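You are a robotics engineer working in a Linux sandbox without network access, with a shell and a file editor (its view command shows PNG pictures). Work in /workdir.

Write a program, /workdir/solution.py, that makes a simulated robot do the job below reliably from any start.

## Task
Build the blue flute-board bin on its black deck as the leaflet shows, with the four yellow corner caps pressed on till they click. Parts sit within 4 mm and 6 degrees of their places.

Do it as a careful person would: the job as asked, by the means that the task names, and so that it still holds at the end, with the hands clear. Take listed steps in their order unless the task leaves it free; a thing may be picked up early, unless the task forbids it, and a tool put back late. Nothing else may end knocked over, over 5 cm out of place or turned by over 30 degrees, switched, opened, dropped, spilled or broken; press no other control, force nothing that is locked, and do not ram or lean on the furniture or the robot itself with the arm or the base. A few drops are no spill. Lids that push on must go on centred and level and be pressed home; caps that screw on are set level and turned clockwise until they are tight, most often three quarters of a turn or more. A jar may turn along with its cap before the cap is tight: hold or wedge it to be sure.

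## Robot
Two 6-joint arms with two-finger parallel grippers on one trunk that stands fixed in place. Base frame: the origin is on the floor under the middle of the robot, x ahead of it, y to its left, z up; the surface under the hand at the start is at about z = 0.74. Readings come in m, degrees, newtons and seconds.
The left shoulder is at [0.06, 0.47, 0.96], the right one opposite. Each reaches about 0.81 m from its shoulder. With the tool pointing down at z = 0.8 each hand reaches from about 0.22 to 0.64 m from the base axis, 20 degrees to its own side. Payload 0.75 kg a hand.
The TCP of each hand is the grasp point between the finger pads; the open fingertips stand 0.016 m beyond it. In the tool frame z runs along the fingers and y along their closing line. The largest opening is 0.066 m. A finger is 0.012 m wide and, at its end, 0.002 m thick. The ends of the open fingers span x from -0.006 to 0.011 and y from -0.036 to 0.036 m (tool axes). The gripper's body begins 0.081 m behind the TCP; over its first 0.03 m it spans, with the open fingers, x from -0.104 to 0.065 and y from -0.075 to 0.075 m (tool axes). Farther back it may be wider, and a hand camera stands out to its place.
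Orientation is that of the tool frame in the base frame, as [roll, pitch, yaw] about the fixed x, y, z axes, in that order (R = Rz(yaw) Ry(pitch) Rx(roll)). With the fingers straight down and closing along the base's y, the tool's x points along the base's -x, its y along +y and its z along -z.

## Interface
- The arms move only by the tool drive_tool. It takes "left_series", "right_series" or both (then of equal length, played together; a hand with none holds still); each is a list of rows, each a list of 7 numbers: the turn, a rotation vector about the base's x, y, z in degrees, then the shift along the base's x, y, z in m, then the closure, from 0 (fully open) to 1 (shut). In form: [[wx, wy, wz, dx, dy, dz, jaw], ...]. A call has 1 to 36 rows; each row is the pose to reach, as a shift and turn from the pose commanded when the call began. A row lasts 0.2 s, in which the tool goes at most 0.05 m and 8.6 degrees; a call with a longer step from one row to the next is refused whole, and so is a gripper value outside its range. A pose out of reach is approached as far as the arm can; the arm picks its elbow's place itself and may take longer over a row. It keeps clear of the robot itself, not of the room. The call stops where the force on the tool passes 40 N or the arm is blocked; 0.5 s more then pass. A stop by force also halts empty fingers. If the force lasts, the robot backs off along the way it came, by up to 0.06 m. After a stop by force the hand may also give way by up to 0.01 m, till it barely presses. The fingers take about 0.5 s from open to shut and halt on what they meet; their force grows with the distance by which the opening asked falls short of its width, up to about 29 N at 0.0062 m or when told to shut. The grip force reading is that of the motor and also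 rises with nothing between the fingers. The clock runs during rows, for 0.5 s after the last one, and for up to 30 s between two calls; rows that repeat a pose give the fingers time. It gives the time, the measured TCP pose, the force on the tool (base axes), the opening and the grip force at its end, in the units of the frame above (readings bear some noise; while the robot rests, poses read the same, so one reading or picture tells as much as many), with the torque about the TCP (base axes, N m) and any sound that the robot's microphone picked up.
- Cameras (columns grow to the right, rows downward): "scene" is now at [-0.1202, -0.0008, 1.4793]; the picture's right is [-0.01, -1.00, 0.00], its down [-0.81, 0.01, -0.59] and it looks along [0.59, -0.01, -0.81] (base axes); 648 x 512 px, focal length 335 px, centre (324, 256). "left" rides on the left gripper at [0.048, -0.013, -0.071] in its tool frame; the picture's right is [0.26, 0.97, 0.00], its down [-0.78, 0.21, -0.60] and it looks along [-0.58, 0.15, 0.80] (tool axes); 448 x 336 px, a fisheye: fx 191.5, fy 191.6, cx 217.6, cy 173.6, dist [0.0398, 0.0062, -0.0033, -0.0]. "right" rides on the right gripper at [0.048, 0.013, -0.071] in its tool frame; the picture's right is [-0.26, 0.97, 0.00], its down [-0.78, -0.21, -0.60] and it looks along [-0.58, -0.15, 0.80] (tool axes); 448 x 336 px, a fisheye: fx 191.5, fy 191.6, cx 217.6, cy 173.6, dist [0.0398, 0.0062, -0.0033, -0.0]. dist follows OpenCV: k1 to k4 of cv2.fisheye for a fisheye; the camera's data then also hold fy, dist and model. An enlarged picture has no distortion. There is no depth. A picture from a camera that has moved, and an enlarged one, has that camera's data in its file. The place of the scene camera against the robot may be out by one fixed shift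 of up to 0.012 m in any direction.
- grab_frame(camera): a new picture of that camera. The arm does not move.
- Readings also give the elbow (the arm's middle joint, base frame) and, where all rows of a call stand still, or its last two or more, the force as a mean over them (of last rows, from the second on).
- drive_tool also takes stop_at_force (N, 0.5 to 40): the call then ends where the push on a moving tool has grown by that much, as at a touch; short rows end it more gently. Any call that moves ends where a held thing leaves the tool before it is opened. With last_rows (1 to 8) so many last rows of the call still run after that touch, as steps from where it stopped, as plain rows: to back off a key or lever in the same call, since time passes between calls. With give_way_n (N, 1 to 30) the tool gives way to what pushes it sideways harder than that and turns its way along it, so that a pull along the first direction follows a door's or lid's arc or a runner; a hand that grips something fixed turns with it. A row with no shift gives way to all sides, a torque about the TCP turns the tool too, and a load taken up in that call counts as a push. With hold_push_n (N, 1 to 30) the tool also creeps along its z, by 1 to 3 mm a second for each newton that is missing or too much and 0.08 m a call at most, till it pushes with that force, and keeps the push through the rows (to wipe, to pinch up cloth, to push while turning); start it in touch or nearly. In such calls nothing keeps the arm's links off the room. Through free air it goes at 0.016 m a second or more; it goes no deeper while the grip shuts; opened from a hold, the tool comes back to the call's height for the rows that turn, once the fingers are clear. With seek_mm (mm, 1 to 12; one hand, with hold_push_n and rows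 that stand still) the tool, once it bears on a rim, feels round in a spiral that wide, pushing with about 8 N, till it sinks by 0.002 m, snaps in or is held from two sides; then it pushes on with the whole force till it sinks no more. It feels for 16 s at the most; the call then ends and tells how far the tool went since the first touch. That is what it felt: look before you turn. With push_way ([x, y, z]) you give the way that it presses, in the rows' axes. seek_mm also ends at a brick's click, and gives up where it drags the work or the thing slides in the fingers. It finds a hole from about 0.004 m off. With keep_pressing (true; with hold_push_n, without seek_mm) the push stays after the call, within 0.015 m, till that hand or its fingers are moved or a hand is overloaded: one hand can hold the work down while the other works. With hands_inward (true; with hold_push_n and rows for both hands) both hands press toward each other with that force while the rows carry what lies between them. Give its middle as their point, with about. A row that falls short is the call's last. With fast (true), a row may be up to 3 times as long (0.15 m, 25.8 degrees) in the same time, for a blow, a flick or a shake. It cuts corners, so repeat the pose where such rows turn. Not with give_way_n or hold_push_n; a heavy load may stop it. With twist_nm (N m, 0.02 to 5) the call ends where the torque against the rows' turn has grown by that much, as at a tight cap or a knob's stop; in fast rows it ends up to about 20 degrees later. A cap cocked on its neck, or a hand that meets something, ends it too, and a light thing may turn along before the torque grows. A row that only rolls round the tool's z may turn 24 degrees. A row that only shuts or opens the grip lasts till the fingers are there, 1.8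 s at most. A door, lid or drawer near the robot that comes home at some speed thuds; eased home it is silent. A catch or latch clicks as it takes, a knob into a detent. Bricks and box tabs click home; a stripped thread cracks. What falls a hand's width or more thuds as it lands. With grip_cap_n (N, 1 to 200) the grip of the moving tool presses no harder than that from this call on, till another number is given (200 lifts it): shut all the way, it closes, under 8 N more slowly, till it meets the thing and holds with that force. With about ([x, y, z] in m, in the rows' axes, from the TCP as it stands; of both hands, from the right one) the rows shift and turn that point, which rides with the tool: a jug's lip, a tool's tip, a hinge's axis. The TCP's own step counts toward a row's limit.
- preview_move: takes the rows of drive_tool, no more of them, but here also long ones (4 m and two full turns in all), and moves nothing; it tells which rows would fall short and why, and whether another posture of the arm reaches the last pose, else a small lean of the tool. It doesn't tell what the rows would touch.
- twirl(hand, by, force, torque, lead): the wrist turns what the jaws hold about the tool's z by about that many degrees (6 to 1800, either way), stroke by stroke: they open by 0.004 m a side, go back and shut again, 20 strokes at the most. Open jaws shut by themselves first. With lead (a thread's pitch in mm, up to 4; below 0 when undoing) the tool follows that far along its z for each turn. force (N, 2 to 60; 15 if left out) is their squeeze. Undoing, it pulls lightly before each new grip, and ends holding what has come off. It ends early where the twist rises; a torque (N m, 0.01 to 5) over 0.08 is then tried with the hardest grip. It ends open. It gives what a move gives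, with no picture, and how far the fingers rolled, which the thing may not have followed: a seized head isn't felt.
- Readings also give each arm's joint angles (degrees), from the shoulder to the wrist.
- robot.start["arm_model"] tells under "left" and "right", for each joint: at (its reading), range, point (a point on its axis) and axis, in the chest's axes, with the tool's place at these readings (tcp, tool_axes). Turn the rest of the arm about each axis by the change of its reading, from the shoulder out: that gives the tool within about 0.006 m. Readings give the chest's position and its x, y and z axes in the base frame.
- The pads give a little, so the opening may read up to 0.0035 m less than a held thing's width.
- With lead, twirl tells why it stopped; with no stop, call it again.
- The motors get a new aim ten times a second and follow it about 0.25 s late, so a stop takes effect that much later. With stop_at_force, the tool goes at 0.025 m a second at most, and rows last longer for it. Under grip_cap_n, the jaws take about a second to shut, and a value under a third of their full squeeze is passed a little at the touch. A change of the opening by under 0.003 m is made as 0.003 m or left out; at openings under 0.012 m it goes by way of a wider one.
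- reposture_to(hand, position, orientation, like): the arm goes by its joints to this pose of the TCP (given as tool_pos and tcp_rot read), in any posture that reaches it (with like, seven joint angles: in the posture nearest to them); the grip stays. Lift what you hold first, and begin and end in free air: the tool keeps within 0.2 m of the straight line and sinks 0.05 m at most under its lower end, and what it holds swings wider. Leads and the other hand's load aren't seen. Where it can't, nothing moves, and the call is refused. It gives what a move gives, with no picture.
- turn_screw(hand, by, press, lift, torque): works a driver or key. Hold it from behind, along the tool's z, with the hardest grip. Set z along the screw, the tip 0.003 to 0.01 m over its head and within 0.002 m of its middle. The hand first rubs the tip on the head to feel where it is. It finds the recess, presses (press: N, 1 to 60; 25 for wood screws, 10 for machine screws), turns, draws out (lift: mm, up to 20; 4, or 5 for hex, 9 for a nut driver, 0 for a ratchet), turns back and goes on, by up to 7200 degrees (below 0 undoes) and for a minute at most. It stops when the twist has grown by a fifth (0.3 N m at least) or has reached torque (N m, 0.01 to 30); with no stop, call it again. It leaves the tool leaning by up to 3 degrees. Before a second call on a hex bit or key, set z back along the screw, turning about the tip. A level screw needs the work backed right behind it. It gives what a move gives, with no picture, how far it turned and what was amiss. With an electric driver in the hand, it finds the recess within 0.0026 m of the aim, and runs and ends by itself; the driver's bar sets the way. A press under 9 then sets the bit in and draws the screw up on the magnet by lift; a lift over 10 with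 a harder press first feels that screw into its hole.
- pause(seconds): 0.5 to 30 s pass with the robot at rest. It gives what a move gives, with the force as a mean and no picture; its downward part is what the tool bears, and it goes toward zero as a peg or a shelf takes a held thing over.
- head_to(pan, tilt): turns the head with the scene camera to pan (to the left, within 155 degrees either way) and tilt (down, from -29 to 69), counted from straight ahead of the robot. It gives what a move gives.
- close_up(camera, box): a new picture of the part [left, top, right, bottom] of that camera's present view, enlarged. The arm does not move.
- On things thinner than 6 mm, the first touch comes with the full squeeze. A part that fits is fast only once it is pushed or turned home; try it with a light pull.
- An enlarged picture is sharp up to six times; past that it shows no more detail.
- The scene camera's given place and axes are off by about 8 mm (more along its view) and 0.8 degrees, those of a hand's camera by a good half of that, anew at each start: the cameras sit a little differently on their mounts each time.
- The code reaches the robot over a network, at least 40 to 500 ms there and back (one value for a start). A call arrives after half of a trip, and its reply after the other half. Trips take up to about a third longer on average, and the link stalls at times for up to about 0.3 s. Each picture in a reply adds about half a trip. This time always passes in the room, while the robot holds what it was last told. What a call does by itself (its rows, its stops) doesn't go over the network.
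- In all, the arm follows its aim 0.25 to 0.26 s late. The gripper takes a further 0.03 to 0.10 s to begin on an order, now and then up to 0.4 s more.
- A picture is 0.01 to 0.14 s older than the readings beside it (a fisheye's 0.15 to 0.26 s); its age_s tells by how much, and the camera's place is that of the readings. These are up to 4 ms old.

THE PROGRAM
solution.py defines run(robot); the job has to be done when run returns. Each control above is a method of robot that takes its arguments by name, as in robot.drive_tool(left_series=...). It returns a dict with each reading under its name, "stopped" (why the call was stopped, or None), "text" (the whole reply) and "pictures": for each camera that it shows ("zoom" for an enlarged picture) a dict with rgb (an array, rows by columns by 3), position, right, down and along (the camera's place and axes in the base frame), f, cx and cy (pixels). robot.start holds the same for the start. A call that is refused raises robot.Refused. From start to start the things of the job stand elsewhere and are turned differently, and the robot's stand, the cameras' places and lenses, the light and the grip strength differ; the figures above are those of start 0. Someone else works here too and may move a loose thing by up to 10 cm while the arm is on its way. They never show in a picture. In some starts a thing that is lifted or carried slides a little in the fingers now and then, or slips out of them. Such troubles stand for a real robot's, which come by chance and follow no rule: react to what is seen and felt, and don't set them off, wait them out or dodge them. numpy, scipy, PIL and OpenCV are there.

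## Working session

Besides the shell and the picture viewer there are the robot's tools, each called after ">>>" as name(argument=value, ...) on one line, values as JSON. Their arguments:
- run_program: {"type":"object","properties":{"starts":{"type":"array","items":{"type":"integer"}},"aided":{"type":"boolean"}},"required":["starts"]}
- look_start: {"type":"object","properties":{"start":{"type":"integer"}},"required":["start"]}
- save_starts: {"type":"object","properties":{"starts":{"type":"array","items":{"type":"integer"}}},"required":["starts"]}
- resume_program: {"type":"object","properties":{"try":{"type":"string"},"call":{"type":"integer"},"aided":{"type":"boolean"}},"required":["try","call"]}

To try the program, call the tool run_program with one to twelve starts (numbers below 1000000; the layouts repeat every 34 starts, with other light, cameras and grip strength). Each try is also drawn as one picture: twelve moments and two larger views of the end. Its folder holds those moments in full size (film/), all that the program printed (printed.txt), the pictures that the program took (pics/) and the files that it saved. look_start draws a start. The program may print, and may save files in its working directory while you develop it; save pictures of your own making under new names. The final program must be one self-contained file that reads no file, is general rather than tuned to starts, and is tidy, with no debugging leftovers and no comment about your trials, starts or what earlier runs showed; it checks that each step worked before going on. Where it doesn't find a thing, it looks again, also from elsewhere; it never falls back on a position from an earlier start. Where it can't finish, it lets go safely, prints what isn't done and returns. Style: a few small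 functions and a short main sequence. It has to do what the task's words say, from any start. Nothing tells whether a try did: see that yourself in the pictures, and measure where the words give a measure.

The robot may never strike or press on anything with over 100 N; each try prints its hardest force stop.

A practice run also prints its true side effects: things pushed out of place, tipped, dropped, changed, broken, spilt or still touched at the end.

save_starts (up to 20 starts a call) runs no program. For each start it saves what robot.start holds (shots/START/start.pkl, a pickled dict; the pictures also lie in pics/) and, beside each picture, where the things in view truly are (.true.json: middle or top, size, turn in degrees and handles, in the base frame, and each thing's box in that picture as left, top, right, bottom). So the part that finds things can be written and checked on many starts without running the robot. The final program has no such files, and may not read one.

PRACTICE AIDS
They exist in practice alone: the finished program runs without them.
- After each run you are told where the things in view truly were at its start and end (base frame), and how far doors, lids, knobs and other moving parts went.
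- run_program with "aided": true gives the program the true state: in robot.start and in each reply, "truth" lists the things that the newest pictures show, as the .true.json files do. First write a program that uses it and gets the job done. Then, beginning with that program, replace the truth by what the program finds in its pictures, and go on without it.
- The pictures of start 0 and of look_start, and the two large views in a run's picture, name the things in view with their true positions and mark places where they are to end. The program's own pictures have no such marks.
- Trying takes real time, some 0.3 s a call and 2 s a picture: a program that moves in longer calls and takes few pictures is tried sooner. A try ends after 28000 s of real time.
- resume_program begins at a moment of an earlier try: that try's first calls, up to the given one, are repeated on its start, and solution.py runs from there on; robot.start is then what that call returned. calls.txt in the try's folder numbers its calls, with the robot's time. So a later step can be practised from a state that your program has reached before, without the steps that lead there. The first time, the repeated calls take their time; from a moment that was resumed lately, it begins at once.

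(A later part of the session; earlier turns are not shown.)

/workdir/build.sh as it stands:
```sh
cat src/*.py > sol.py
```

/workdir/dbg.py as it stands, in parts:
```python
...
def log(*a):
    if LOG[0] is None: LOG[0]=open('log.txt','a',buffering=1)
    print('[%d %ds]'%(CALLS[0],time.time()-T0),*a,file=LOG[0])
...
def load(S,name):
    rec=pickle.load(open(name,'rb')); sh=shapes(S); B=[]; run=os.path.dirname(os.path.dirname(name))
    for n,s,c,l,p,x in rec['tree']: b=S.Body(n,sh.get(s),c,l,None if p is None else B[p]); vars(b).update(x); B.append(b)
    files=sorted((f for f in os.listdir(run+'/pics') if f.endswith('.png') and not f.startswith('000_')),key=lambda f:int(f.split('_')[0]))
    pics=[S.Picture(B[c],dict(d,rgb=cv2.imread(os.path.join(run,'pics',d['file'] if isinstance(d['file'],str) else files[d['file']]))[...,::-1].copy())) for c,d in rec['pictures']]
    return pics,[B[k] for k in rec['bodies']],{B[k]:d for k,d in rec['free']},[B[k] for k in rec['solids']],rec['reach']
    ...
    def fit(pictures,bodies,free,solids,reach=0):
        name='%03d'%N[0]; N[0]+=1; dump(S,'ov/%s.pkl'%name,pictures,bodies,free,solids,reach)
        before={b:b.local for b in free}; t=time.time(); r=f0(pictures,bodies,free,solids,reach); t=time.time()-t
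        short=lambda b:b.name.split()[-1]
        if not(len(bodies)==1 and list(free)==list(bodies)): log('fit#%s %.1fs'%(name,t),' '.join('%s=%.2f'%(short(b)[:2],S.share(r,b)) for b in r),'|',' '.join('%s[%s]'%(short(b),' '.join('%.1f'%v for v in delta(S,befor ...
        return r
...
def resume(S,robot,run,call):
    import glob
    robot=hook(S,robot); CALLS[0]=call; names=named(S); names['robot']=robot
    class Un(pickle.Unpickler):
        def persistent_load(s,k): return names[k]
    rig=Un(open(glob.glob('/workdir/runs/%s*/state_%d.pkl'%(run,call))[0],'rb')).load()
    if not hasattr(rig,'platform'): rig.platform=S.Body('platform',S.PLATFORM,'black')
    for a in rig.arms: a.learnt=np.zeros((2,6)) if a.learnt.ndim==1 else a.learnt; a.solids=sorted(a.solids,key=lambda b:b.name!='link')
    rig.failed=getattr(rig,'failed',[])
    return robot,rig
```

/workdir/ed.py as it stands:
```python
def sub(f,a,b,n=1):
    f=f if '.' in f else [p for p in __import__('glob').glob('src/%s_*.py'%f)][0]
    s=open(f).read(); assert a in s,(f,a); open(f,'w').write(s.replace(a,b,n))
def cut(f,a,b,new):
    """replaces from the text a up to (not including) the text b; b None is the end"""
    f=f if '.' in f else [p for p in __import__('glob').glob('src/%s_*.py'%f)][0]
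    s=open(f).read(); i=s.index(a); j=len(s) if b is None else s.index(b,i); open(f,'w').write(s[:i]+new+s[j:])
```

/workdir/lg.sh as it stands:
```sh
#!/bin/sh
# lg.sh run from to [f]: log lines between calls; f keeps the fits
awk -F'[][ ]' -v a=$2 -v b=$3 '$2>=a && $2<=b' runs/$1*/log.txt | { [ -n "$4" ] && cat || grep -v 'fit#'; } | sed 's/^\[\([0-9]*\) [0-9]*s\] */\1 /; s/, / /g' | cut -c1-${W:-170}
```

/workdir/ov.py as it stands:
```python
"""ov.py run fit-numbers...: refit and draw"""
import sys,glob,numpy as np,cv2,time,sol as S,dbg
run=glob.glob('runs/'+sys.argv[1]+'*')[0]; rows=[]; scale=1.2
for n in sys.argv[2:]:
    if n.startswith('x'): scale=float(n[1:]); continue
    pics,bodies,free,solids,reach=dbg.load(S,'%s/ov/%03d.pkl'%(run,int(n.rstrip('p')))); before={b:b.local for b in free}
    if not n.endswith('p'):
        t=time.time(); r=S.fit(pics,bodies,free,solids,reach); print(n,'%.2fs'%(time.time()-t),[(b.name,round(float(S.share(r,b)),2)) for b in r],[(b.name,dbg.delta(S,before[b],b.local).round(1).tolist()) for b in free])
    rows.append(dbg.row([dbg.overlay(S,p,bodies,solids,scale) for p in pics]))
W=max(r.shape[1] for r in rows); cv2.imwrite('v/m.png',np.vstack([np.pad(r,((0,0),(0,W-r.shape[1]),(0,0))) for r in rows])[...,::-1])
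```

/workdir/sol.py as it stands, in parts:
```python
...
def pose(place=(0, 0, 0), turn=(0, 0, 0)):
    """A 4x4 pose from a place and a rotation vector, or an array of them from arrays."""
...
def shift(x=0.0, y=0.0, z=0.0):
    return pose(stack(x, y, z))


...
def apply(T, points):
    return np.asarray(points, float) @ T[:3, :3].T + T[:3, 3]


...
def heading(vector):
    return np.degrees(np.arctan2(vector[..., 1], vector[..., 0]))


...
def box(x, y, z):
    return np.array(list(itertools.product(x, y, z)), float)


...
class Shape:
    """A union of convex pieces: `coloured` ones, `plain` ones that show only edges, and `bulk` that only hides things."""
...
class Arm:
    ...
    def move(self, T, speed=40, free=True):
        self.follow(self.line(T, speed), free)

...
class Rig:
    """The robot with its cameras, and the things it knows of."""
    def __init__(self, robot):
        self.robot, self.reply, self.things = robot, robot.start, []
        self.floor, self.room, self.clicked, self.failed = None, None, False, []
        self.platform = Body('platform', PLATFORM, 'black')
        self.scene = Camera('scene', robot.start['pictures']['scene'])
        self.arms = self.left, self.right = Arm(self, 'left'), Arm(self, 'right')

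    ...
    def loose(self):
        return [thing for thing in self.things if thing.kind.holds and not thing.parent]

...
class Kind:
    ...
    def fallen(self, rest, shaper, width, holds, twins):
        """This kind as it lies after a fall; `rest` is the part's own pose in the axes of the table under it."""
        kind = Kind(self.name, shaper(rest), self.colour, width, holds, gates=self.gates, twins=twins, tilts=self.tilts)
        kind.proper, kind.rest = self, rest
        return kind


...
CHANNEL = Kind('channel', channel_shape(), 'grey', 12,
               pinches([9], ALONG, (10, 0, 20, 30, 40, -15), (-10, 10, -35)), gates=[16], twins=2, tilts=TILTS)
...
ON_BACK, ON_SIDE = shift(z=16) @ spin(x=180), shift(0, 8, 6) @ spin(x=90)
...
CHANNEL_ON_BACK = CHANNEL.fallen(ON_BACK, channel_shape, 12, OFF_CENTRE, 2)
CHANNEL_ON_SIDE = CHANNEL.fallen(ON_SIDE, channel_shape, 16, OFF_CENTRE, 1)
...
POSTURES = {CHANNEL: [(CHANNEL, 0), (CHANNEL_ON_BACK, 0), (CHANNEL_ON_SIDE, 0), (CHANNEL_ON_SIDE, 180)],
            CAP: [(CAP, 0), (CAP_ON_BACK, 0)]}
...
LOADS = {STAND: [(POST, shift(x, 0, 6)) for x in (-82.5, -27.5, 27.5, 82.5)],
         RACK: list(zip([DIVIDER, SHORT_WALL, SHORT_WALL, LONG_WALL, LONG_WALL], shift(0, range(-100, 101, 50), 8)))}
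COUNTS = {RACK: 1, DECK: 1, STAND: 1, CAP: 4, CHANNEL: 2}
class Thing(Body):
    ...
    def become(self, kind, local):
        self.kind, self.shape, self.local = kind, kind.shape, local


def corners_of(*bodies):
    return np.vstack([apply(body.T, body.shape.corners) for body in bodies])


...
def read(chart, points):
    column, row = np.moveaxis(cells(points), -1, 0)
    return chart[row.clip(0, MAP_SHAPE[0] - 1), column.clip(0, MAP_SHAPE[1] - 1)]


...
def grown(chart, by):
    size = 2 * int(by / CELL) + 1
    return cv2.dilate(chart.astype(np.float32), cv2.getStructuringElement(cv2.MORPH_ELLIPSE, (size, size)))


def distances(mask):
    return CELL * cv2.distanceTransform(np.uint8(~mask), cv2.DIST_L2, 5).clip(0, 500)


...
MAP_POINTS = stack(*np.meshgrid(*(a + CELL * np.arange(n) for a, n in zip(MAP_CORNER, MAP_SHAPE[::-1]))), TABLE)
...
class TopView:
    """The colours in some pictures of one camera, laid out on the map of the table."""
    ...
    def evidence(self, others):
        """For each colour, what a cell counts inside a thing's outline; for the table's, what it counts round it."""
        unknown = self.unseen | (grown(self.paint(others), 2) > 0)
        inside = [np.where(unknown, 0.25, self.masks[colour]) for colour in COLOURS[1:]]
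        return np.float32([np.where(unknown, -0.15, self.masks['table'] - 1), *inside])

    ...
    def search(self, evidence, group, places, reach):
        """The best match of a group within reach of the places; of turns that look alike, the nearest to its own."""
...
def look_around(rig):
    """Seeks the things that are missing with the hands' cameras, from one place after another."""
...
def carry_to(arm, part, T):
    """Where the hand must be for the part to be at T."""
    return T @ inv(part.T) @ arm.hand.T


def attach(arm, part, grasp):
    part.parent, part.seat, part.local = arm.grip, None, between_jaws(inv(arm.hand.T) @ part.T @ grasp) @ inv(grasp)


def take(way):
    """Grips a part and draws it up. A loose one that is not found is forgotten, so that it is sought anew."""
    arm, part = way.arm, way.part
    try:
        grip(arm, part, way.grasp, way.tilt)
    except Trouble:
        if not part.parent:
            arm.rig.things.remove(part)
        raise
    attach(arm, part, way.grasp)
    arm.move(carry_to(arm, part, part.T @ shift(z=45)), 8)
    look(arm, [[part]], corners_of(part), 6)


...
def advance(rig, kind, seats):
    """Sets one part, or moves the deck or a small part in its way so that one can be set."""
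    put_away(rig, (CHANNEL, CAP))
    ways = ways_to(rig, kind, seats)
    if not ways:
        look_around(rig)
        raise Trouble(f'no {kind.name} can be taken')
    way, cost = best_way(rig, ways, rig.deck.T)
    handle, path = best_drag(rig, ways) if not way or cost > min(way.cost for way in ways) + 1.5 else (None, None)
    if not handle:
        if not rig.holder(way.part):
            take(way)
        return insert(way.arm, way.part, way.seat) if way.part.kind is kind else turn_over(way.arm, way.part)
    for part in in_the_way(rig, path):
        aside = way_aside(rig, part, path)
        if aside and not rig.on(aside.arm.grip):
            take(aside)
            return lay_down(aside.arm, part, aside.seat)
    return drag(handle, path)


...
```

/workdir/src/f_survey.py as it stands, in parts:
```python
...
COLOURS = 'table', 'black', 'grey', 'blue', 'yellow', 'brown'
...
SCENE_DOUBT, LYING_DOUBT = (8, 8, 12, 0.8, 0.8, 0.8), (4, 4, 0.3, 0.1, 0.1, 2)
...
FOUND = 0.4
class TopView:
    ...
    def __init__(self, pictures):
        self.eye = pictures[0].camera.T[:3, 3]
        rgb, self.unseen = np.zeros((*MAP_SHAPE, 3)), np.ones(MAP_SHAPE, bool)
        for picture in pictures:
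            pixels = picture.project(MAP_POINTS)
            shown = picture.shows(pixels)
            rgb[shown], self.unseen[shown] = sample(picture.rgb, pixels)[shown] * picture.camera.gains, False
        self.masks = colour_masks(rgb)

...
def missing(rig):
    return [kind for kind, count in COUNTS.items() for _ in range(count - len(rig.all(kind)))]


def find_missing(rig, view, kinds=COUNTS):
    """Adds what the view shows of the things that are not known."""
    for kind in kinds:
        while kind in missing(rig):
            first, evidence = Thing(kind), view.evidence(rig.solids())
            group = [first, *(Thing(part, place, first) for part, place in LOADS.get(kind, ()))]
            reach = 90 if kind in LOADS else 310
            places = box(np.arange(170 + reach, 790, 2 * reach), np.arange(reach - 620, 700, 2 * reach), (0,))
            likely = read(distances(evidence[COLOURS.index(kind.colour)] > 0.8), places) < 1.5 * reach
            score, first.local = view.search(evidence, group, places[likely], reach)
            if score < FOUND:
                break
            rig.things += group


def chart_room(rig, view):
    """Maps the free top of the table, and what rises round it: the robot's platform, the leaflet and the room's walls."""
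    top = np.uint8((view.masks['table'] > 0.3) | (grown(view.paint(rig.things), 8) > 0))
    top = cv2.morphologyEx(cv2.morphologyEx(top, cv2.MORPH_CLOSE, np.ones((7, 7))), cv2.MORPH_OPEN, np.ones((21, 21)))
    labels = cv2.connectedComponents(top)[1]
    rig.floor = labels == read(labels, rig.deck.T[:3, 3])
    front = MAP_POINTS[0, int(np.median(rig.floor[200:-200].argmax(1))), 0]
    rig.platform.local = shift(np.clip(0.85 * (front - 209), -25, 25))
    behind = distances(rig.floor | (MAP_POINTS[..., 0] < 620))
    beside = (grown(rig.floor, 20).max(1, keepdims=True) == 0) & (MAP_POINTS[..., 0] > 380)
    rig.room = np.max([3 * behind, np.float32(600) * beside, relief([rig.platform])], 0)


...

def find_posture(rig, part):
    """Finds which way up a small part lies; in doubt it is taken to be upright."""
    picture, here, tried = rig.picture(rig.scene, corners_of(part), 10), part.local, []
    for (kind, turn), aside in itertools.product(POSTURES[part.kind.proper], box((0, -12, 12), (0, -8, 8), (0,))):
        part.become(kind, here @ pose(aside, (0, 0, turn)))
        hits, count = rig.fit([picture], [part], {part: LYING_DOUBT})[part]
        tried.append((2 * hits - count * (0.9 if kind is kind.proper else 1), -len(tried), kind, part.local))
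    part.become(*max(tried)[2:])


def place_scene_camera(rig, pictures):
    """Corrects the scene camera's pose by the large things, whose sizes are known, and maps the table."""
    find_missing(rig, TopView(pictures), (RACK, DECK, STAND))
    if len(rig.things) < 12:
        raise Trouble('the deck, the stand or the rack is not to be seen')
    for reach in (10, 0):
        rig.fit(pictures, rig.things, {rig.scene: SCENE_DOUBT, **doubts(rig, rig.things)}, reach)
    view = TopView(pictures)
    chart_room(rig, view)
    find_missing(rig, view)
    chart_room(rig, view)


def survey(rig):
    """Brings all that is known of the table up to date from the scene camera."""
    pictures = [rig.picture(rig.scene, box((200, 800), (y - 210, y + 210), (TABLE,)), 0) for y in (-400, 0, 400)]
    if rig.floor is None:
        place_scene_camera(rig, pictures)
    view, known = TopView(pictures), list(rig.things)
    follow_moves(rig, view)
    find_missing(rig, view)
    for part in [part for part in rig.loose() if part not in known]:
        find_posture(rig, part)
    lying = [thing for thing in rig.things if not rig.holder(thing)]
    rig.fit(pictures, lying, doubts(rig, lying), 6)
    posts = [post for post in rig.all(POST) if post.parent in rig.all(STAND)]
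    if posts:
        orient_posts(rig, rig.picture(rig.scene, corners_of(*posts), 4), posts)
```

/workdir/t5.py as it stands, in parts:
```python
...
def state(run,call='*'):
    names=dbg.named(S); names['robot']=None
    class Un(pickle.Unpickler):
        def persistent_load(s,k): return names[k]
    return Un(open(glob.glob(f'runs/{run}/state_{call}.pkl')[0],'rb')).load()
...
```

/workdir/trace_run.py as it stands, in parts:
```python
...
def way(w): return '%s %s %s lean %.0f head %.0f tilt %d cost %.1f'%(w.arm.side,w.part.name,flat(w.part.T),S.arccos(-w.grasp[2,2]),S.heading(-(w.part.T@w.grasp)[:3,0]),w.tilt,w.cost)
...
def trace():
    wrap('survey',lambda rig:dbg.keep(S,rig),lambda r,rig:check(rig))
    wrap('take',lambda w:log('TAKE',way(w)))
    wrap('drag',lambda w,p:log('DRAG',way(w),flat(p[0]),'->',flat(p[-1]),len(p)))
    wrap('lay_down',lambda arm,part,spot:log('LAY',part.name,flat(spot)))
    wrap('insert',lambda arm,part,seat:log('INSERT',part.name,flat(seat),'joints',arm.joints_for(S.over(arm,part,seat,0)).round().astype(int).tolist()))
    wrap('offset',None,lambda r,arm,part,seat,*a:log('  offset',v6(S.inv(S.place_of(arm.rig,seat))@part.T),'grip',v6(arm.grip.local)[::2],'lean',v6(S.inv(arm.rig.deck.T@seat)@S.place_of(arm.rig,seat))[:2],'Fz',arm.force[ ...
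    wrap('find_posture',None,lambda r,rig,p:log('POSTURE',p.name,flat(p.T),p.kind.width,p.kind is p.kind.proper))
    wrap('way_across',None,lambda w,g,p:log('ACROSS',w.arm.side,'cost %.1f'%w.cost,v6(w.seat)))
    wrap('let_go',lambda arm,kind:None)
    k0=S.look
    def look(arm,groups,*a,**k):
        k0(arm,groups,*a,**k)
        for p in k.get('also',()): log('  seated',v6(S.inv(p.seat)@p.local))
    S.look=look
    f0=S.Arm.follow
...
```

```bash
cd /workdir; cat runs/043_start6/calls.txt | tail -32 | cut -c1-150; python ov.py 043_start6 x1.0 81 119 2>&1 | tail -3
```

```text
771 753.7 s drive_tool
772 759.3 s drive_tool
773 760.3 s drive_tool
774 760.3 s grab_frame
775 761.3 s grab_frame
776 761.4 s close_up
777 761.5 s close_up
778 765.3 s drive_tool
779 766.3 s drive_tool
780 766.4 s grab_frame
781 766.5 s close_up
782 766.6 s close_up
783 769.2 s drive_tool
784 769.2 s grab_frame
785 769.3 s close_up
786 769.4 s close_up
787 770.8 s drive_tool
788 771.7 s drive_tool
789 772.7 s drive_tool
790 773.7 s drive_tool
791 774.9 s drive_tool
792 776.9 s drive_tool
793 777.0 s grab_frame
794 777.0 s close_up
795 777.1 s close_up
796 779.9 s drive_tool
797 782.7 s drive_tool
798 783.7 s drive_tool
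799 783.8 s grab_frame
800 784.5 s grab_frame
801 784.6 s close_up
802 784.7 s close_up
81 0.80s [('rack', 0.96), ('divider', 0.92), ('short wall', 0.57), ('short wall', 0.83), ('long wall', 0.76), ('long wall', 0.66), ('deck', 0.79), ('stand', 0.95), ('post', 0.85), ('post', 0.88), ('post', 0.84), ('post', 0.92), ('cap', 0.69), ('cap', 0.72), ('cap', 0.71), ('cap', 0.39), ('channel', 0.8)] [('rack', [0.0, 0.0, -0.0, 0.0, 0.0, 0.0]), ('deck', [0.1, -0.0, -0.0, 0.0, -0.0, -0.0]), ('stand', [-0.0, -0.0, -0.0, 0.0, 0.0, -0.0]), ('cap', [0.0, -0.0, -0.0, 0.0, 0.0, 0.0]), ('cap', [0.1, -0.0, -0.0, -0.0, 0.0, 0.0]), ('cap', [0.2, -0.2, -0.0, 0.0, -0.0, 0.0]), ('cap', [-0.0, 0.0, -0.0, 0.0, 0.0, 0.0]), ('channel', [0.1, 0.0, 0.0, -0.0, -0.0, -0.0])]
119 0.13s [('channel', 0.88)] [('left hand', [-0.0, -0.0, 0.0, -0.0, 0.0, -0.0]), ('grip', [-3.5, 0.1, 1.1, 0.1, 20.5, 0.3])]
```

View /workdir/v/m.png

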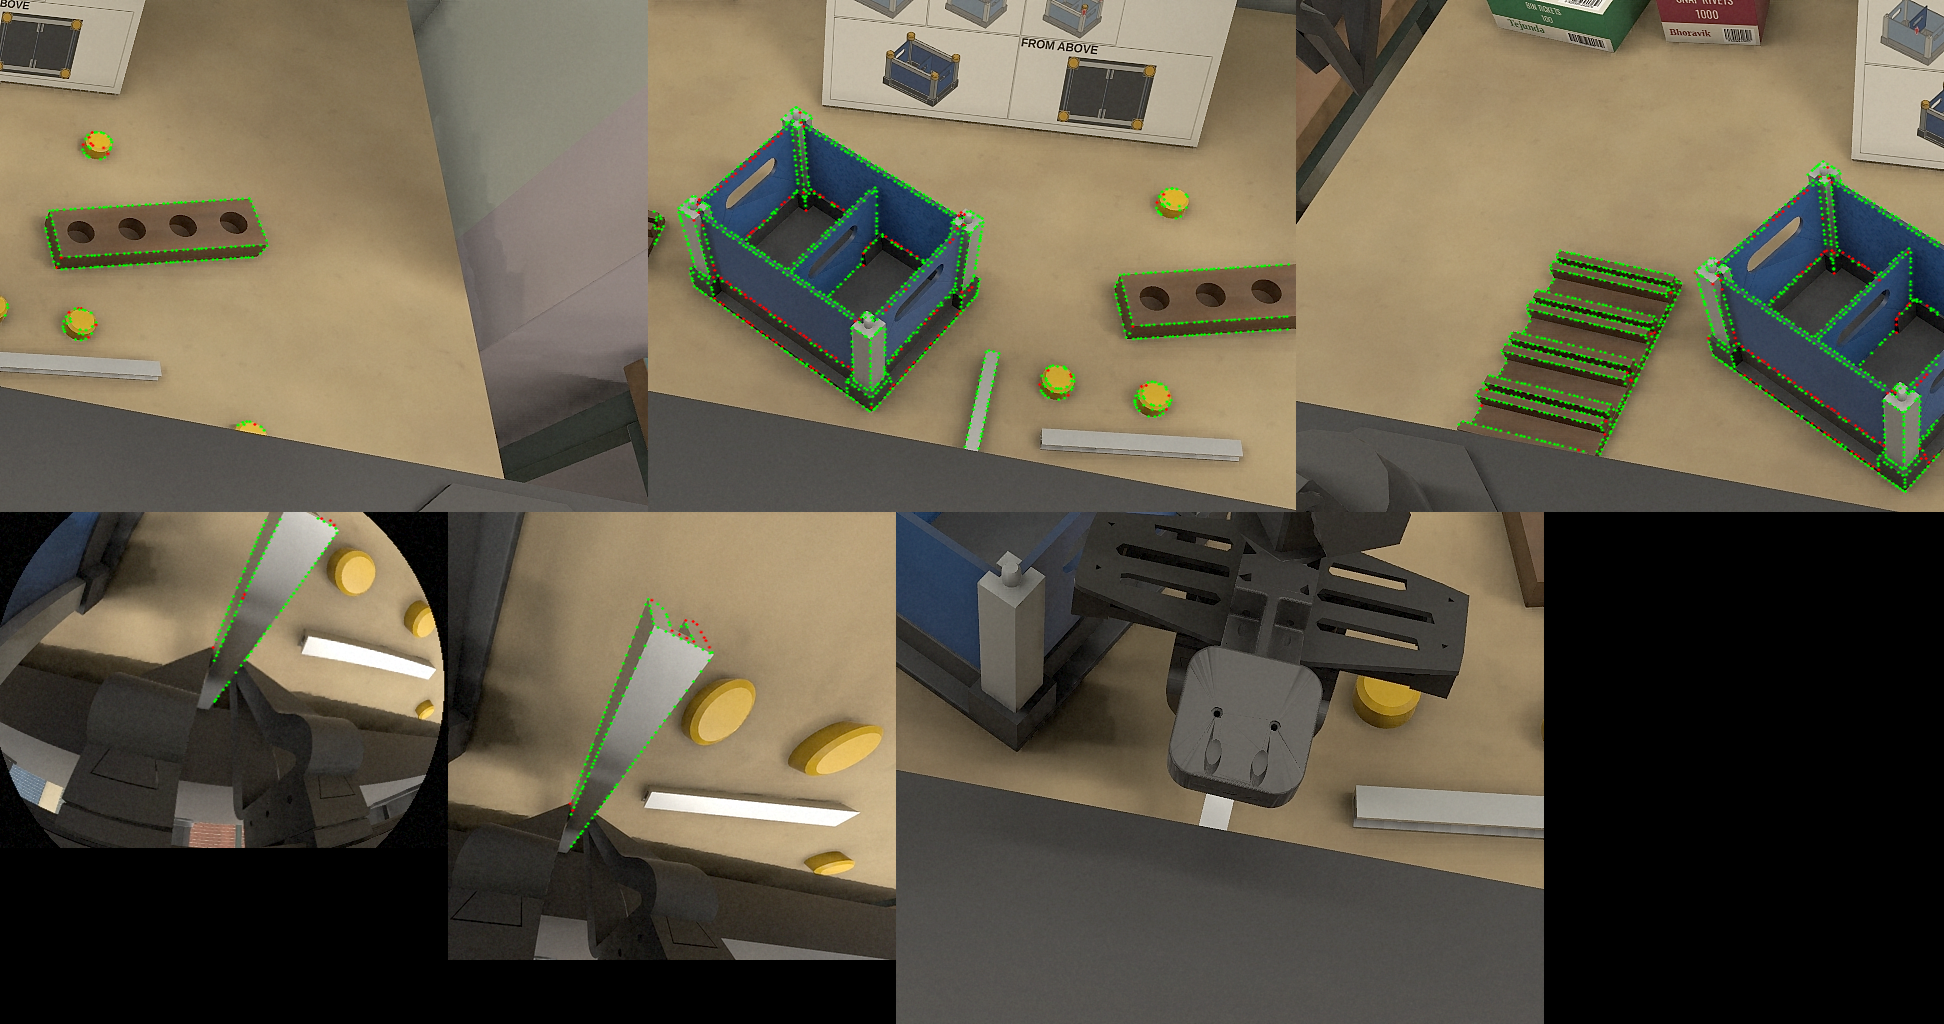

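```bash
cd /workdir; cat t5.py | head -30; cat t22.py; cat > t25.py <<'EOF'
import sol as S, dbg, t5, numpy as np, glob, cv2
from sol import *
def pics_of(run,n):
    return dbg.load(S,glob.glob('runs/%s*/ov/%03d.pkl'%(run,n))[0])
pics,bodies,free,solids,reach=pics_of('043_start6',81)
view=TopView(pics)
ev=view.evidence(solids)
full=Shape([apply(ON_SIDE,p) for p in CHANNEL.shape.pieces])
for name,kind,shape in (('up',CHANNEL,CHANNEL.shape),('back',CHANNEL_ON_BACK,CHANNEL_ON_BACK.shape),('side',CHANNEL_ON_SIDE,CHANNEL_ON_SIDE.shape),('full',CHANNEL_ON_SIDE,full)):
    t=Thing(kind); t.shape=shape
    s,T=view.search(ev,[t],[(255,-143,0)],100); print(name,round(s,2),T[:2,3].round(),heading(T[:3,0]).round())
g=np.hstack([view.masks[c][230:330,40:140] for c in ('grey','table','black')]); cv2.imwrite('v/m.png',cv2.resize(np.uint8(255*g),None,fx=4,fy=4,interpolation=0))
EOF
python t25.py
```

```text
"""replays the recorded surveys"""
import os
os.environ['OMP_NUM_THREADS']=os.environ['OPENBLAS_NUM_THREADS']='1'
import dbg,sol as S,numpy as np,cv2,pickle,time,glob,json,sys,trace_run as TR
from sol import *
ALL=[0,1,3,5,6,8,9,12,16,17,18,19]
S.Rig.clicked=False; S.Rig.failed=[]; S.Rig.platform=Body('platform',PLATFORM,'black')
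def state(run,call='*'):
    names=dbg.named(S); names['robot']=None
    class Un(pickle.Unpickler):
        def persistent_load(s,k): return names[k]
    return Un(open(glob.glob(f'runs/{run}/state_{call}.pkl')[0],'rb')).load()
def replay(s,hands=True):
    rig=state(f'018_start{s}'); rec=pickle.load(open(f'runs/018_start{s}/survey.pkl','rb'))
    class R: truth=json.load(open(f'shots/{s}/pics/000_scene.true.json'))['things']
    rig.platform=Body('platform',PLATFORM,'black'); rig.robot=R; cams={'scene':rig.scene,'left':rig.left.camera,'right':rig.right.camera}; shown=[]
    def picture(camera,*a):
        name,data,reply=rec.pop(0); assert name==camera.name; shown.append(Picture(cams[name],data)); return shown[-1]
    rig.picture=picture; parked=rec[0][2]; survey(rig); first=[k.name for k in missing(rig)]
    while rec and hands and missing(rig):
        name,_,reply=rec[0]; rig.take(reply); arm=getattr(rig,name); seek_from_hand(arm) if hasattr(S,'seek_from_hand') else find_missing(rig,TopView([get_bearings(arm)]))
    rig.take(parked); rig.shown=shown
    return rig,first
if __name__=='__main__':
    TR.log=lambda *a:print('   ',*a)
    g0=S.groove_darkness; D=[]
    def g(*a): D.append(g0(*a)); return D[-1]
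    S.groove_darkness=g
    s0=TopView.search; SC=[]
    def se(self,ev,group,*a): r=s0(self,ev,group,*a); SC.extend(['%s%.2f'%(group[0].name[:2],r[0])]*int(a[-1]!=130)); return r
"""posture scores in recorded surveys: t22.py run:fit ..."""
from t5 import *
import re
def scores(pics,solids,b):
    kind={'channel':CHANNEL,'cap':CAP}[b.name]; here=b.local; out=[]
    for k,turn in POSTURES[kind]:
        b.shape,b.local=k.shape,here@spin(z=turn)
        h,c=S.fit(pics,[b],{b:LYING_DOUBT},solids,0)[b]; out.append((int(2*h-c),int(c)))
    b.shape,b.local=kind.shape,here
    return out
def one(run,n,names=('channel',)):
    pics,bodies,free,solids,reach=dbg.load(S,run+'/ov/%03d.pkl'%n); S.fit(pics,bodies,free,solids,reach)
    for b in bodies:
        if b.name in names and b.parent is None: print(run[5:],n,b.name,TR.flat(b.T),scores(pics,solids,b))
def survey_after(run,call):
    for m in re.finditer(r'\[(\d+) \d+s\] SURVEY\n.*fit#(\d+)',open(run+'/log.txt').read()):
        if int(m[1])>=call: return int(m[2])
if __name__=='__main__':
    for r,c in (('040_start36',738),('040_start36',845),('040_start36',1070),('034_start45',679),('029_start6',711),('029_start6',800)):
        one('runs/'+r,survey_after('runs/'+r,c))
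    for run in sorted(glob.glob('runs/040*')+glob.glob('runs/039*')): one(run,survey_after(run,60))
up 0.42 [ 251. -152.] -85.0
back 0.35 [ 251. -152.] -80.0
side 0.74 [ 253. -154.] -81.0
full 0.85 [ 255. -152.] 98.0
```

View /workdir/v/m.png

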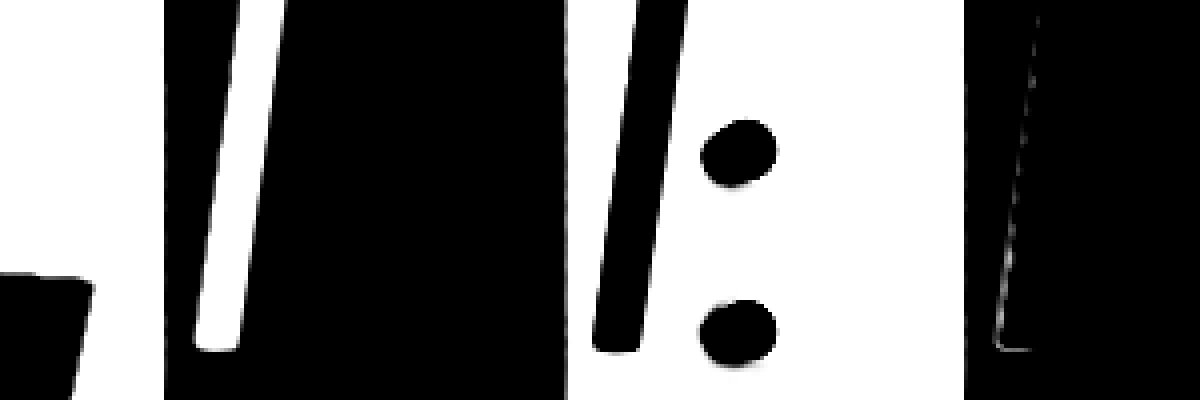

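```bash
cd /workdir; python - <<'EOF'
from ed import *
sub('f',"        self.eye = pictures[0].camera.T[:3, 3]\n","        self.camera, self.eye = pictures[0].camera, pictures[0].camera.T[:3, 3]\n")
cut('f',"def find_missing(","def chart_room(",'''def find_posture(rig, camera, part):
    """Finds which way up a small part lies; in doubt it is taken to be upright."""
    picture, here, tried = rig.picture(camera, corners_of(part), 10), part.local, []
    for (kind, turn), aside in itertools.product(POSTURES[part.kind], box((0, -12, 12), (0, -8, 8), (0,))):
        part.become(kind, here @ pose(aside, (0, 0, turn)))
        hits, count = rig.fit([picture], [part], {part: LYING_DOUBT})[part]
        tried.append((2 * hits - count * (0.9 if kind is kind.proper else 1), -len(tried), kind, part.local))
    part.become(*max(tried)[2:])


def find_missing(rig, view, kinds=(*COUNTS, CHANNEL_ON_SIDE)):
    """Adds what the view shows of the things that are not known. Once the work has begun, they may have fallen."""
    for kind in kinds:
        while kind.proper in missing(rig):
            first, evidence = Thing(kind), view.evidence(rig.solids())
            group = [first, *(Thing(part, place, first) for part, place in LOADS.get(kind, ()))]
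            reach = 90 if kind in LOADS else 310
            places = box(np.arange(170 + reach, 790, 2 * reach), np.arange(reach - 620, 700, 2 * reach), (0,))
            likely = read(distances(evidence[COLOURS.index(kind.colour)] > 0.8), places) < 1.5 * reach
            score, T = view.search(evidence, group, places[likely], reach)
            if score < FOUND:
                break
            first.become(kind.proper, T)
            rig.things += group
            if first.kind in POSTURES and rig.begun:
                find_posture(rig, view.camera, first)


''')
s=open('src/f_survey.py').read(); i=s.rindex("def find_posture("); j=s.index("def place_scene_camera("); open('src/f_survey.py','w').write(s[:i]+s[j:])
sub('f','''    view, known = TopView(pictures), list(rig.things)
''','''    view = TopView(pictures)
''')
sub('f','''    for part in [part for part in rig.loose() if part not in known]:
        find_posture(rig, part)
''','')
sub('c',"self.floor, self.room, self.clicked, self.failed = None, None, False, []","self.floor, self.room, self.begun, self.clicked, self.failed = None, None, False, False, []")
sub('h','''    attach(arm, part, way.grasp)
    arm.move(carry_to(arm, part, part.T @ shift(z=45)), 8)
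''','''    under = corners_of(arm.rig.platform)[:, 0].max() + 20 - corners_of(part)[:, 0].min() if not part.parent else 0
    attach(arm, part, way.grasp)
    arm.rig.begun = True
    if under > 0:
        arm.move(shift(under, 0, 6) @ arm.hand.T, 8, free=False)
    arm.move(carry_to(arm, part, part.T @ shift(z=45)), 8)
''')
sub('h','''"""Grips a part and draws it up. A loose one that is not found is forgotten, so that it is sought anew."""''','''"""Grips a part and draws it up, first out from under the robot's platform if it reaches there.

    A loose part that is not found is forgotten, so that it is sought anew.
    """''')
sub('trace_run.py',"lambda r,rig,p:log('POSTURE'","lambda r,rig,c,p:log('POSTURE'")
sub('dbg.py',"    rig.failed=getattr(rig,'failed',[])","    rig.failed=getattr(rig,'failed',[]); rig.begun=True")
sub('t5.py',"S.Rig.clicked=False;","S.Rig.clicked=False; S.Rig.begun=False;")
EOF
sh build.sh; python -c "import sol"; echo 9 > v/STOP; sed -n '/def find_posture/,/def chart_room/p' src/f_survey.py | head -50
```

```text
def find_posture(rig, camera, part):
    """Finds which way up a small part lies; in doubt it is taken to be upright."""
    picture, here, tried = rig.picture(camera, corners_of(part), 10), part.local, []
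    for (kind, turn), aside in itertools.product(POSTURES[part.kind], box((0, -12, 12), (0, -8, 8), (0,))):
        part.become(kind, here @ pose(aside, (0, 0, turn)))
        hits, count = rig.fit([picture], [part], {part: LYING_DOUBT})[part]
        tried.append((2 * hits - count * (0.9 if kind is kind.proper else 1), -len(tried), kind, part.local))
    part.become(*max(tried)[2:])


def find_missing(rig, view, kinds=(*COUNTS, CHANNEL_ON_SIDE)):
    """Adds what the view shows of the things that are not known. Once the work has begun, they may have fallen."""
    for kind in kinds:
        while kind.proper in missing(rig):
            first, evidence = Thing(kind), view.evidence(rig.solids())
            group = [first, *(Thing(part, place, first) for part, place in LOADS.get(kind, ()))]
            reach = 90 if kind in LOADS else 310
            places = box(np.arange(170 + reach, 790, 2 * reach), np.arange(reach - 620, 700, 2 * reach), (0,))
            likely = read(distances(evidence[COLOURS.index(kind.colour)] > 0.8), places) < 1.5 * reach
            score, T = view.search(evidence, group, places[likely], reach)
            if score < FOUND:
                break
            first.become(kind.proper, T)
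            rig.things += group
            if first.kind in POSTURES and rig.begun:
                find_posture(rig, view.camera, first)


def chart_room(rig, view):
```

>>> resume_program(try="029_start6", call=711, aided=true)

```text
start 6: the program ran to its end; ended at 846 s after 155 calls; force stops 0; side effects: none; picture: runs/044_start6/film.png
truly, at the start (base frame, m): bin deck middle [0.294, 0.158, 0.754], turned 83.0 degrees; grooved corner post middle [0.406, -0.144, 0.806], turned -74.0 degrees; grooved corner post middle [0.421, -0.197, 0.806], turned 16.0 degrees; grooved corner post middle [0.436, -0.25, 0.806], turned -74.0 degrees; grooved corner post middle [0.451, -0.303, 0.806], turned 16.0 degrees; long bin wall middle [0.368, 0.424, 0.791], turned -93.0 degrees; edge channel middle [0.244, -0.141, 0.748], turned -84.0 degrees; long bin wall middle [0.418, 0.421, 0.791], turned -93.0 degrees; edge channel middle [0.285, -0.016, 0.748], turned -2.0 degrees; short bin wall middle [0.218, 0.432, 0.793], turned -93.0 degrees; short bin wall middle [0.268, 0.429, 0.793], turned -93.0 degrees; short bin wall middle [0.318, 0.426, 0.793], turned -93.0 degrees; corner cap middle [0.305, -0.152, 0.748], turned 8.0 degrees; corner cap middle [0.546, -0.16, 0.748], turned 39.0 degrees; corner cap middle [0.212, -0.315, 0.748], turned 16.0 degrees; corner cap middle [0.304, -0.063, 0.748], turned -169.0 degrees
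truly, at the end (base frame, m): bin deck middle [0.37, 0.165, 0.754], turned -117.0 degrees; grooved corner post middle [0.262, 0.108, 0.806], turned -27.0 degrees; grooved corner post middle [0.387, 0.044, 0.806], turned 63.0 degrees; grooved corner post middle [0.478, 0.222, 0.806], turned 153.0 degrees; grooved corner post middle [0.354, 0.286, 0.806], turned -117.0 degrees; long bin wall middle [0.433, 0.134, 0.811], turned -117.0 degrees; edge channel middle [0.178, -0.117, 0.746], turned -79.0 degrees; long bin wall middle [0.308, 0.198, 0.811], turned -117.0 degrees; edge channel middle [0.433, 0.133, 0.85], turned -117.0 degrees; short bin wall middle [0.369, 0.166, 0.791], turned -27.0 degrees; short bin wall middle [0.415, 0.254, 0.813], turned -27.0 degrees; short bin wall middle [0.324, 0.077, 0.813], turned -27.0 degrees; corner cap middle [0.305, -0.152, 0.748], turned 8.0 degrees; corner cap middle [0.546, -0.16, 0.748], turned 39.0 degrees; corner cap middle [0.212, -0.315, 0.748], turned 16.0 degrees; corner cap middle [0.304, -0.063, 0.748], turned -169.0 degrees
Trouble: the channel is not where it was
Trouble: no channel can be taken
Trouble: no channel can be taken
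Trouble: no channel can be taken
Trouble: no channel can be taken
Trouble: no channel can be taken
Not finished. Still to be set: 1 channel, 4 cap
```

```bash
cd /workdir; W=220 ./lg.sh 044_start6 0 9999 | tail -70
```

```text
715 SURVEY
719 POSTURE channel (255,-154,-82) 16 False
719 DIFFERS ['channel(255,-143,-82) e[30.0 127.0 2.0] a80 tilt90']
719 TAKE right channel (255,-154,-82) lean 30 head 98 tilt 0 cost 3.8
731 TROUBLE the channel is not where it was
736 SURVEY
740 POSTURE channel (628,128,-87) 16 False
740 DIFFERS ['channel(178,-117,-79) e[107.0 101.0 2.0] a77 tilt90']
740 DRAG left short wall (313,51,-28) lean 10 head -28 tilt 0 cost 0.0 (359,140,-118) -> (372,158,-117) 2
765 press 5 sank 1.1 F [-2.9 3.7 5.0] opening 3.0
770 SURVEY
773 DIFFERS ['channel(178,-117,-79) e[107.0 101.0 2.0] a77 tilt90']
773 TAKE left channel (285,-26,-2) lean 10 head -2 tilt 0 cost 0.0
796 INSERT channel (0,70,0) joints [-37 44 69 -11 65 81]
803 offset [-1.2 -4.0 49.3 1.0 -0.6 0.5] grip [-0.7 -0.3 0.0] lean [-0.1 0.4] Fz 3.7
808 offset [0.3 1.6 19.9 0.2 -0.1 -0.1] grip [-0.6 -0.3 -0.1] lean [-0.0 0.4] Fz 3.7
813 offset [-0.8 1.4 20.9 0.4 -0.0 0.0] grip [-0.7 -0.4 -0.1] lean [-0.0 0.4] Fz 3.7
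818 offset [1.8 -0.1 20.1 0.2 -0.0 0.3] grip [-0.7 -0.3 0.0] lean [0.0 0.4] Fz 3.0
823 offset [0.2 -0.1 19.3 -0.2 -0.2 0.1] grip [-0.7 -0.4 -0.1] lean [-0.0 0.4] Fz 3.4
827 offset [0.7 -0.9 8.4 -0.2 0.3 0.0] grip [-0.6 -0.3 -0.2] lean [0.2 -0.2] Fz 4.1
830 press 10 sank 4.0 F [-1.1 0.6 7.3] opening 11.6
833 offset [-0.1 -0.9 0.0 -0.6 -0.1 -0.2] grip [-0.7 -0.8 -0.2] lean [0.2 -1.5] Fz 5.6
838 seated [-0.3 0.4 -0.2 -0.1 -0.0 0.0]
841 SURVEY
844 DIFFERS ['channel(178,-117,-79) e[254.0 251.0 104.0] a-38 tilt90']
844 TROUBLE no channel can be taken
846 SURVEY
849 DIFFERS ['channel(178,-117,-79) e[254.0 251.0 104.0] a-38 tilt90']
849 TROUBLE no channel can be taken
851 SURVEY
854 DIFFERS ['channel(178,-117,-79) e[254.0 251.0 104.0] a-38 tilt90']
854 TROUBLE no channel can be taken
856 SURVEY
859 DIFFERS ['channel(178,-117,-79) e[254.0 251.0 104.0] a-38 tilt90']
859 TROUBLE no channel can be taken
861 SURVEY
864 DIFFERS ['channel(178,-117,-79) e[254.0 251.0 104.0] a-38 tilt90']
864 TROUBLE no channel can be taken
```

View /workdir/runs/044_start6/film.png

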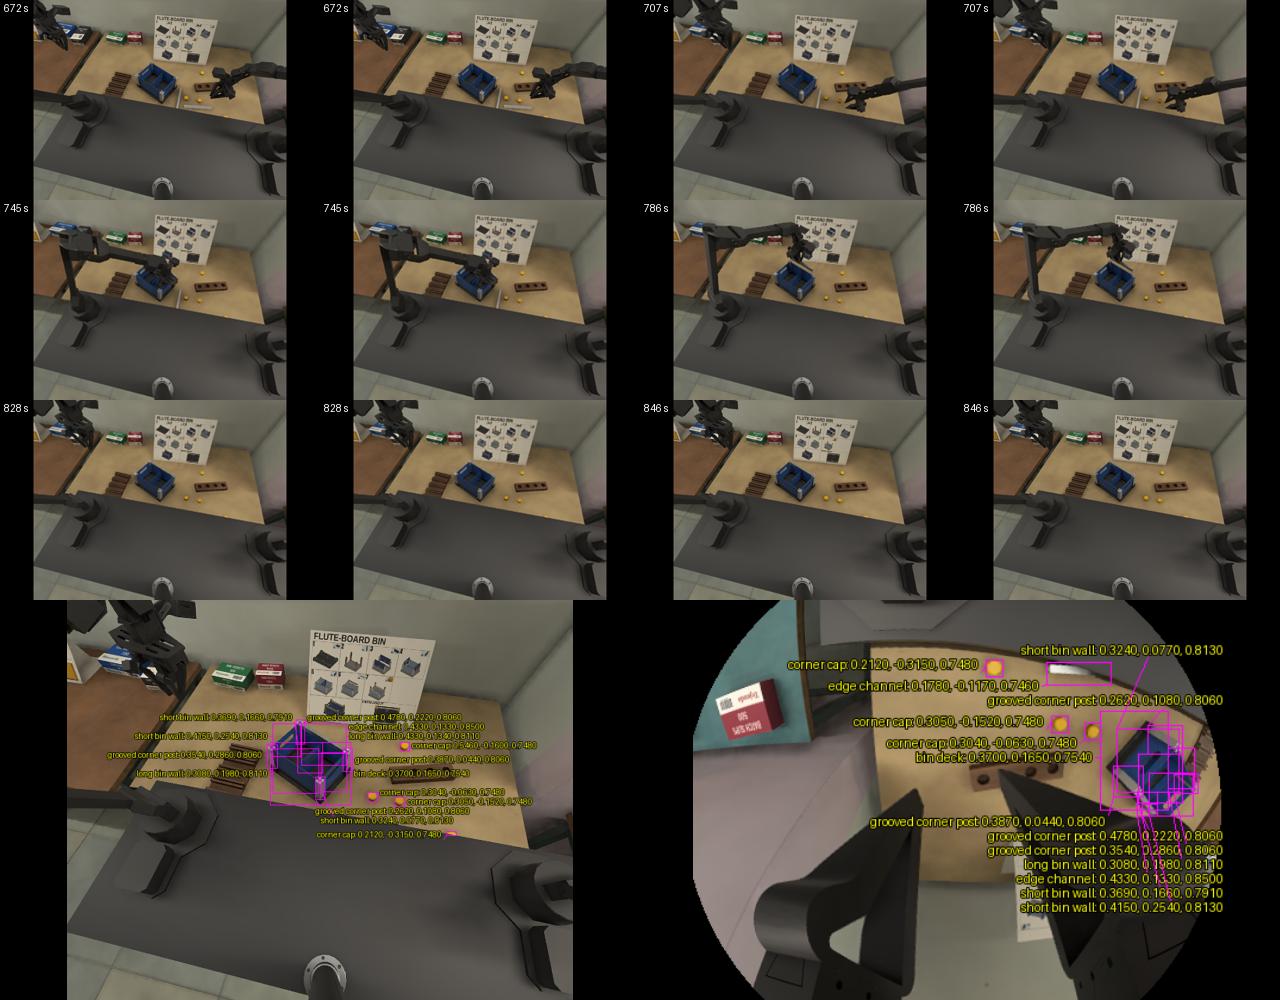

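```bash
cd /workdir; W=250 ./lg.sh 044_start6 736 740 f; python - <<'EOF'
import t5
from sol import *
rig=t5.state('044_start6',770); print(rig.platform.local[:3,3])
EOF
n=$(W=250 ./lg.sh 044_start6 740 740 f | grep -o 'fit#[0-9]*' | head -1 | cut -c5-); python ov.py 044_start6 x1.0 $n | tail -1 | cut -c1-100
```

```text
736 SURVEY
740 POSTURE channel (628,128,-87) 16 False
740 fit#095 0.9s ra=0.95 di=0.80 wa=0.69 wa=0.78 wa=0.86 wa=0.65 de=0.79 st=0.95 po=0.88 po=0.84 po=0.82 po=0.86 ca=0.66 ca=0.75 ca=0.71 ch=0.87 ca=0.39 ch=0.61 | stand[-1.0 0.3 -0.0 0.0 0.0 -0.0] channel[-1.1 2.6 0.0 0.0 -0.0 0.0]
740 DIFFERS ['channel(178,-117,-79) e[107.0 101.0 2.0] a77 tilt90']
740 DRAG left short wall (313,51,-28) lean 10 head -28 tilt 0 cost 0.0 (359,140,-118) -> (372,158,-117) 2
[11.05  0.    0.  ]
095 1.00s [('rack', 0.95), ('divider', 0.8), ('short wall', 0.69), ('short wall', 0.78), ('long wall
```

View /workdir/v/m.png

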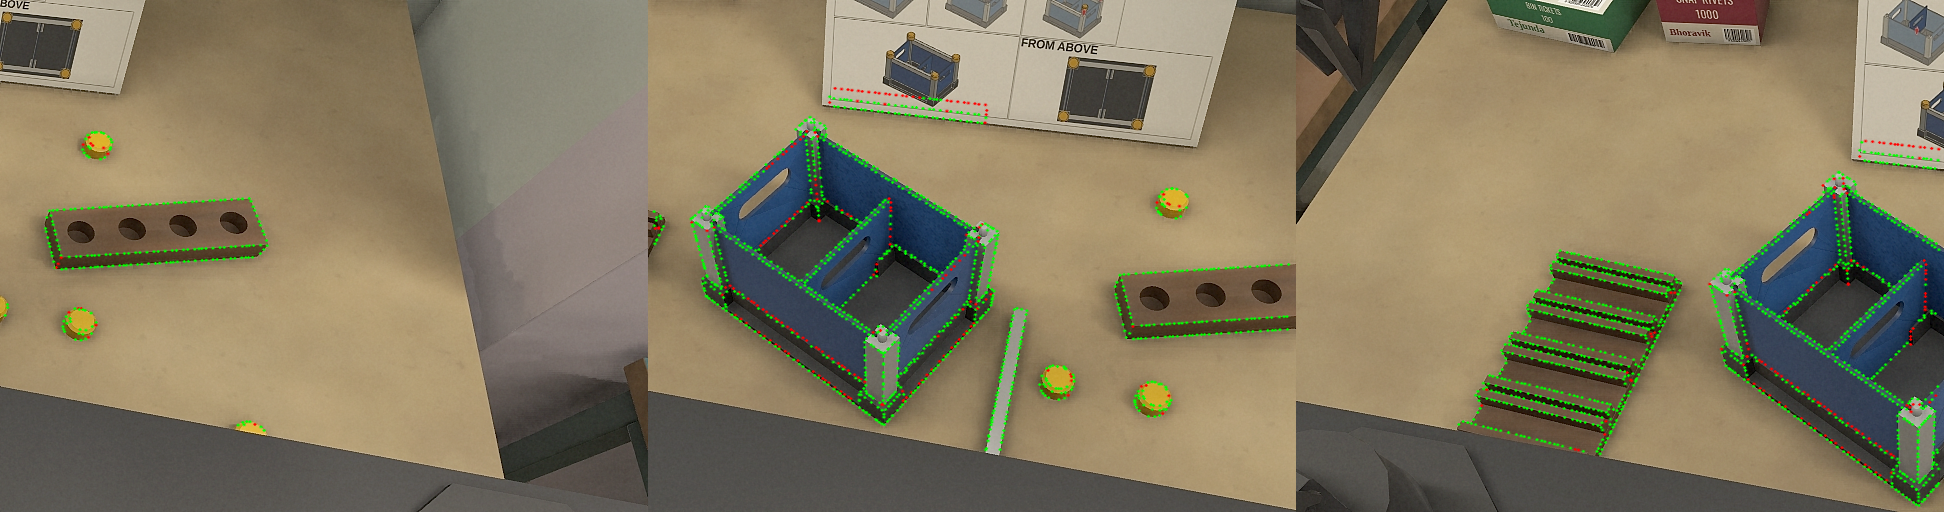

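```bash
cd /workdir; python - <<'EOF'
from ed import *
sub('f',"""            first, evidence = Thing(kind), view.evidence(rig.solids())
""","""            first, evidence = Thing(kind), view.evidence(rig.solids())
            if rig.begun:
                evidence[1:] *= (grown(rig.floor, 10) > 0) | (MAP_POINTS[..., 0] < 300)
""")
sub('i',"""    if not ways:
        look_around(rig)
""","""    if not ways:
        rig.things = [thing for thing in rig.things if thing.parent or thing.kind.proper is not kind]
        look_around(rig)
""")
EOF
sh build.sh; python -c "import sol"
```

```text
(no output)
```

>>> resume_program(try="029_start6", call=711, aided=true)

```text
start 6: the program ran to its end; ended at 1178 s after 394 calls; force stops 0; side effects: none; picture: runs/045_start6/film.png
truly, at the start (base frame, m): bin deck middle [0.294, 0.158, 0.754], turned 83.0 degrees; grooved corner post middle [0.406, -0.144, 0.806], turned -74.0 degrees; grooved corner post middle [0.421, -0.197, 0.806], turned 16.0 degrees; grooved corner post middle [0.436, -0.25, 0.806], turned -74.0 degrees; grooved corner post middle [0.451, -0.303, 0.806], turned 16.0 degrees; long bin wall middle [0.368, 0.424, 0.791], turned -93.0 degrees; edge channel middle [0.244, -0.141, 0.748], turned -84.0 degrees; long bin wall middle [0.418, 0.421, 0.791], turned -93.0 degrees; edge channel middle [0.285, -0.016, 0.748], turned -2.0 degrees; short bin wall middle [0.218, 0.432, 0.793], turned -93.0 degrees; short bin wall middle [0.268, 0.429, 0.793], turned -93.0 degrees; short bin wall middle [0.318, 0.426, 0.793], turned -93.0 degrees; corner cap middle [0.305, -0.152, 0.748], turned 8.0 degrees; corner cap middle [0.546, -0.16, 0.748], turned 39.0 degrees; corner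 cap middle [0.212, -0.315, 0.748], turned 16.0 degrees; corner cap middle [0.304, -0.063, 0.748], turned -169.0 degrees
truly, at the end (base frame, m): bin deck middle [0.411, 0.078, 0.754], turned -116.0 degrees; grooved corner post middle [0.304, 0.02, 0.806], turned -26.0 degrees; grooved corner post middle [0.43, -0.042, 0.806], turned 64.0 degrees; grooved corner post middle [0.518, 0.137, 0.806], turned 154.0 degrees; grooved corner post middle [0.392, 0.199, 0.806], turned -116.0 degrees; long bin wall middle [0.474, 0.048, 0.811], turned -116.0 degrees; edge channel middle [0.178, -0.117, 0.746], turned -79.0 degrees; long bin wall middle [0.348, 0.11, 0.811], turned -116.0 degrees; edge channel middle [0.348, 0.11, 0.85], turned -116.0 degrees; short bin wall middle [0.41, 0.079, 0.791], turned -26.0 degrees; short bin wall middle [0.455, 0.168, 0.813], turned -26.0 degrees; short bin wall middle [0.367, -0.012, 0.813], turned -26.0 degrees; corner cap middle [0.305, -0.152, 0.748], turned 8.0 degrees; corner cap middle [0.546, -0.16, 0.748], turned 39.0 degrees; corner cap middle [0.212, -0.315, 0.748], turned 16.0 degrees; corner cap middle [0.304, -0.063, 0.748], turned -169.0 degrees
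Trouble: the channel is not where it was
Trouble: the left arm has stopped: stopped in row 7 (left hand): the held thing left the tool; the commanded pose is now the measured one
Trouble: the left arm has stopped: stopped in row 7 (left hand): the held thing left the tool; the commanded pose is now the measured one
```

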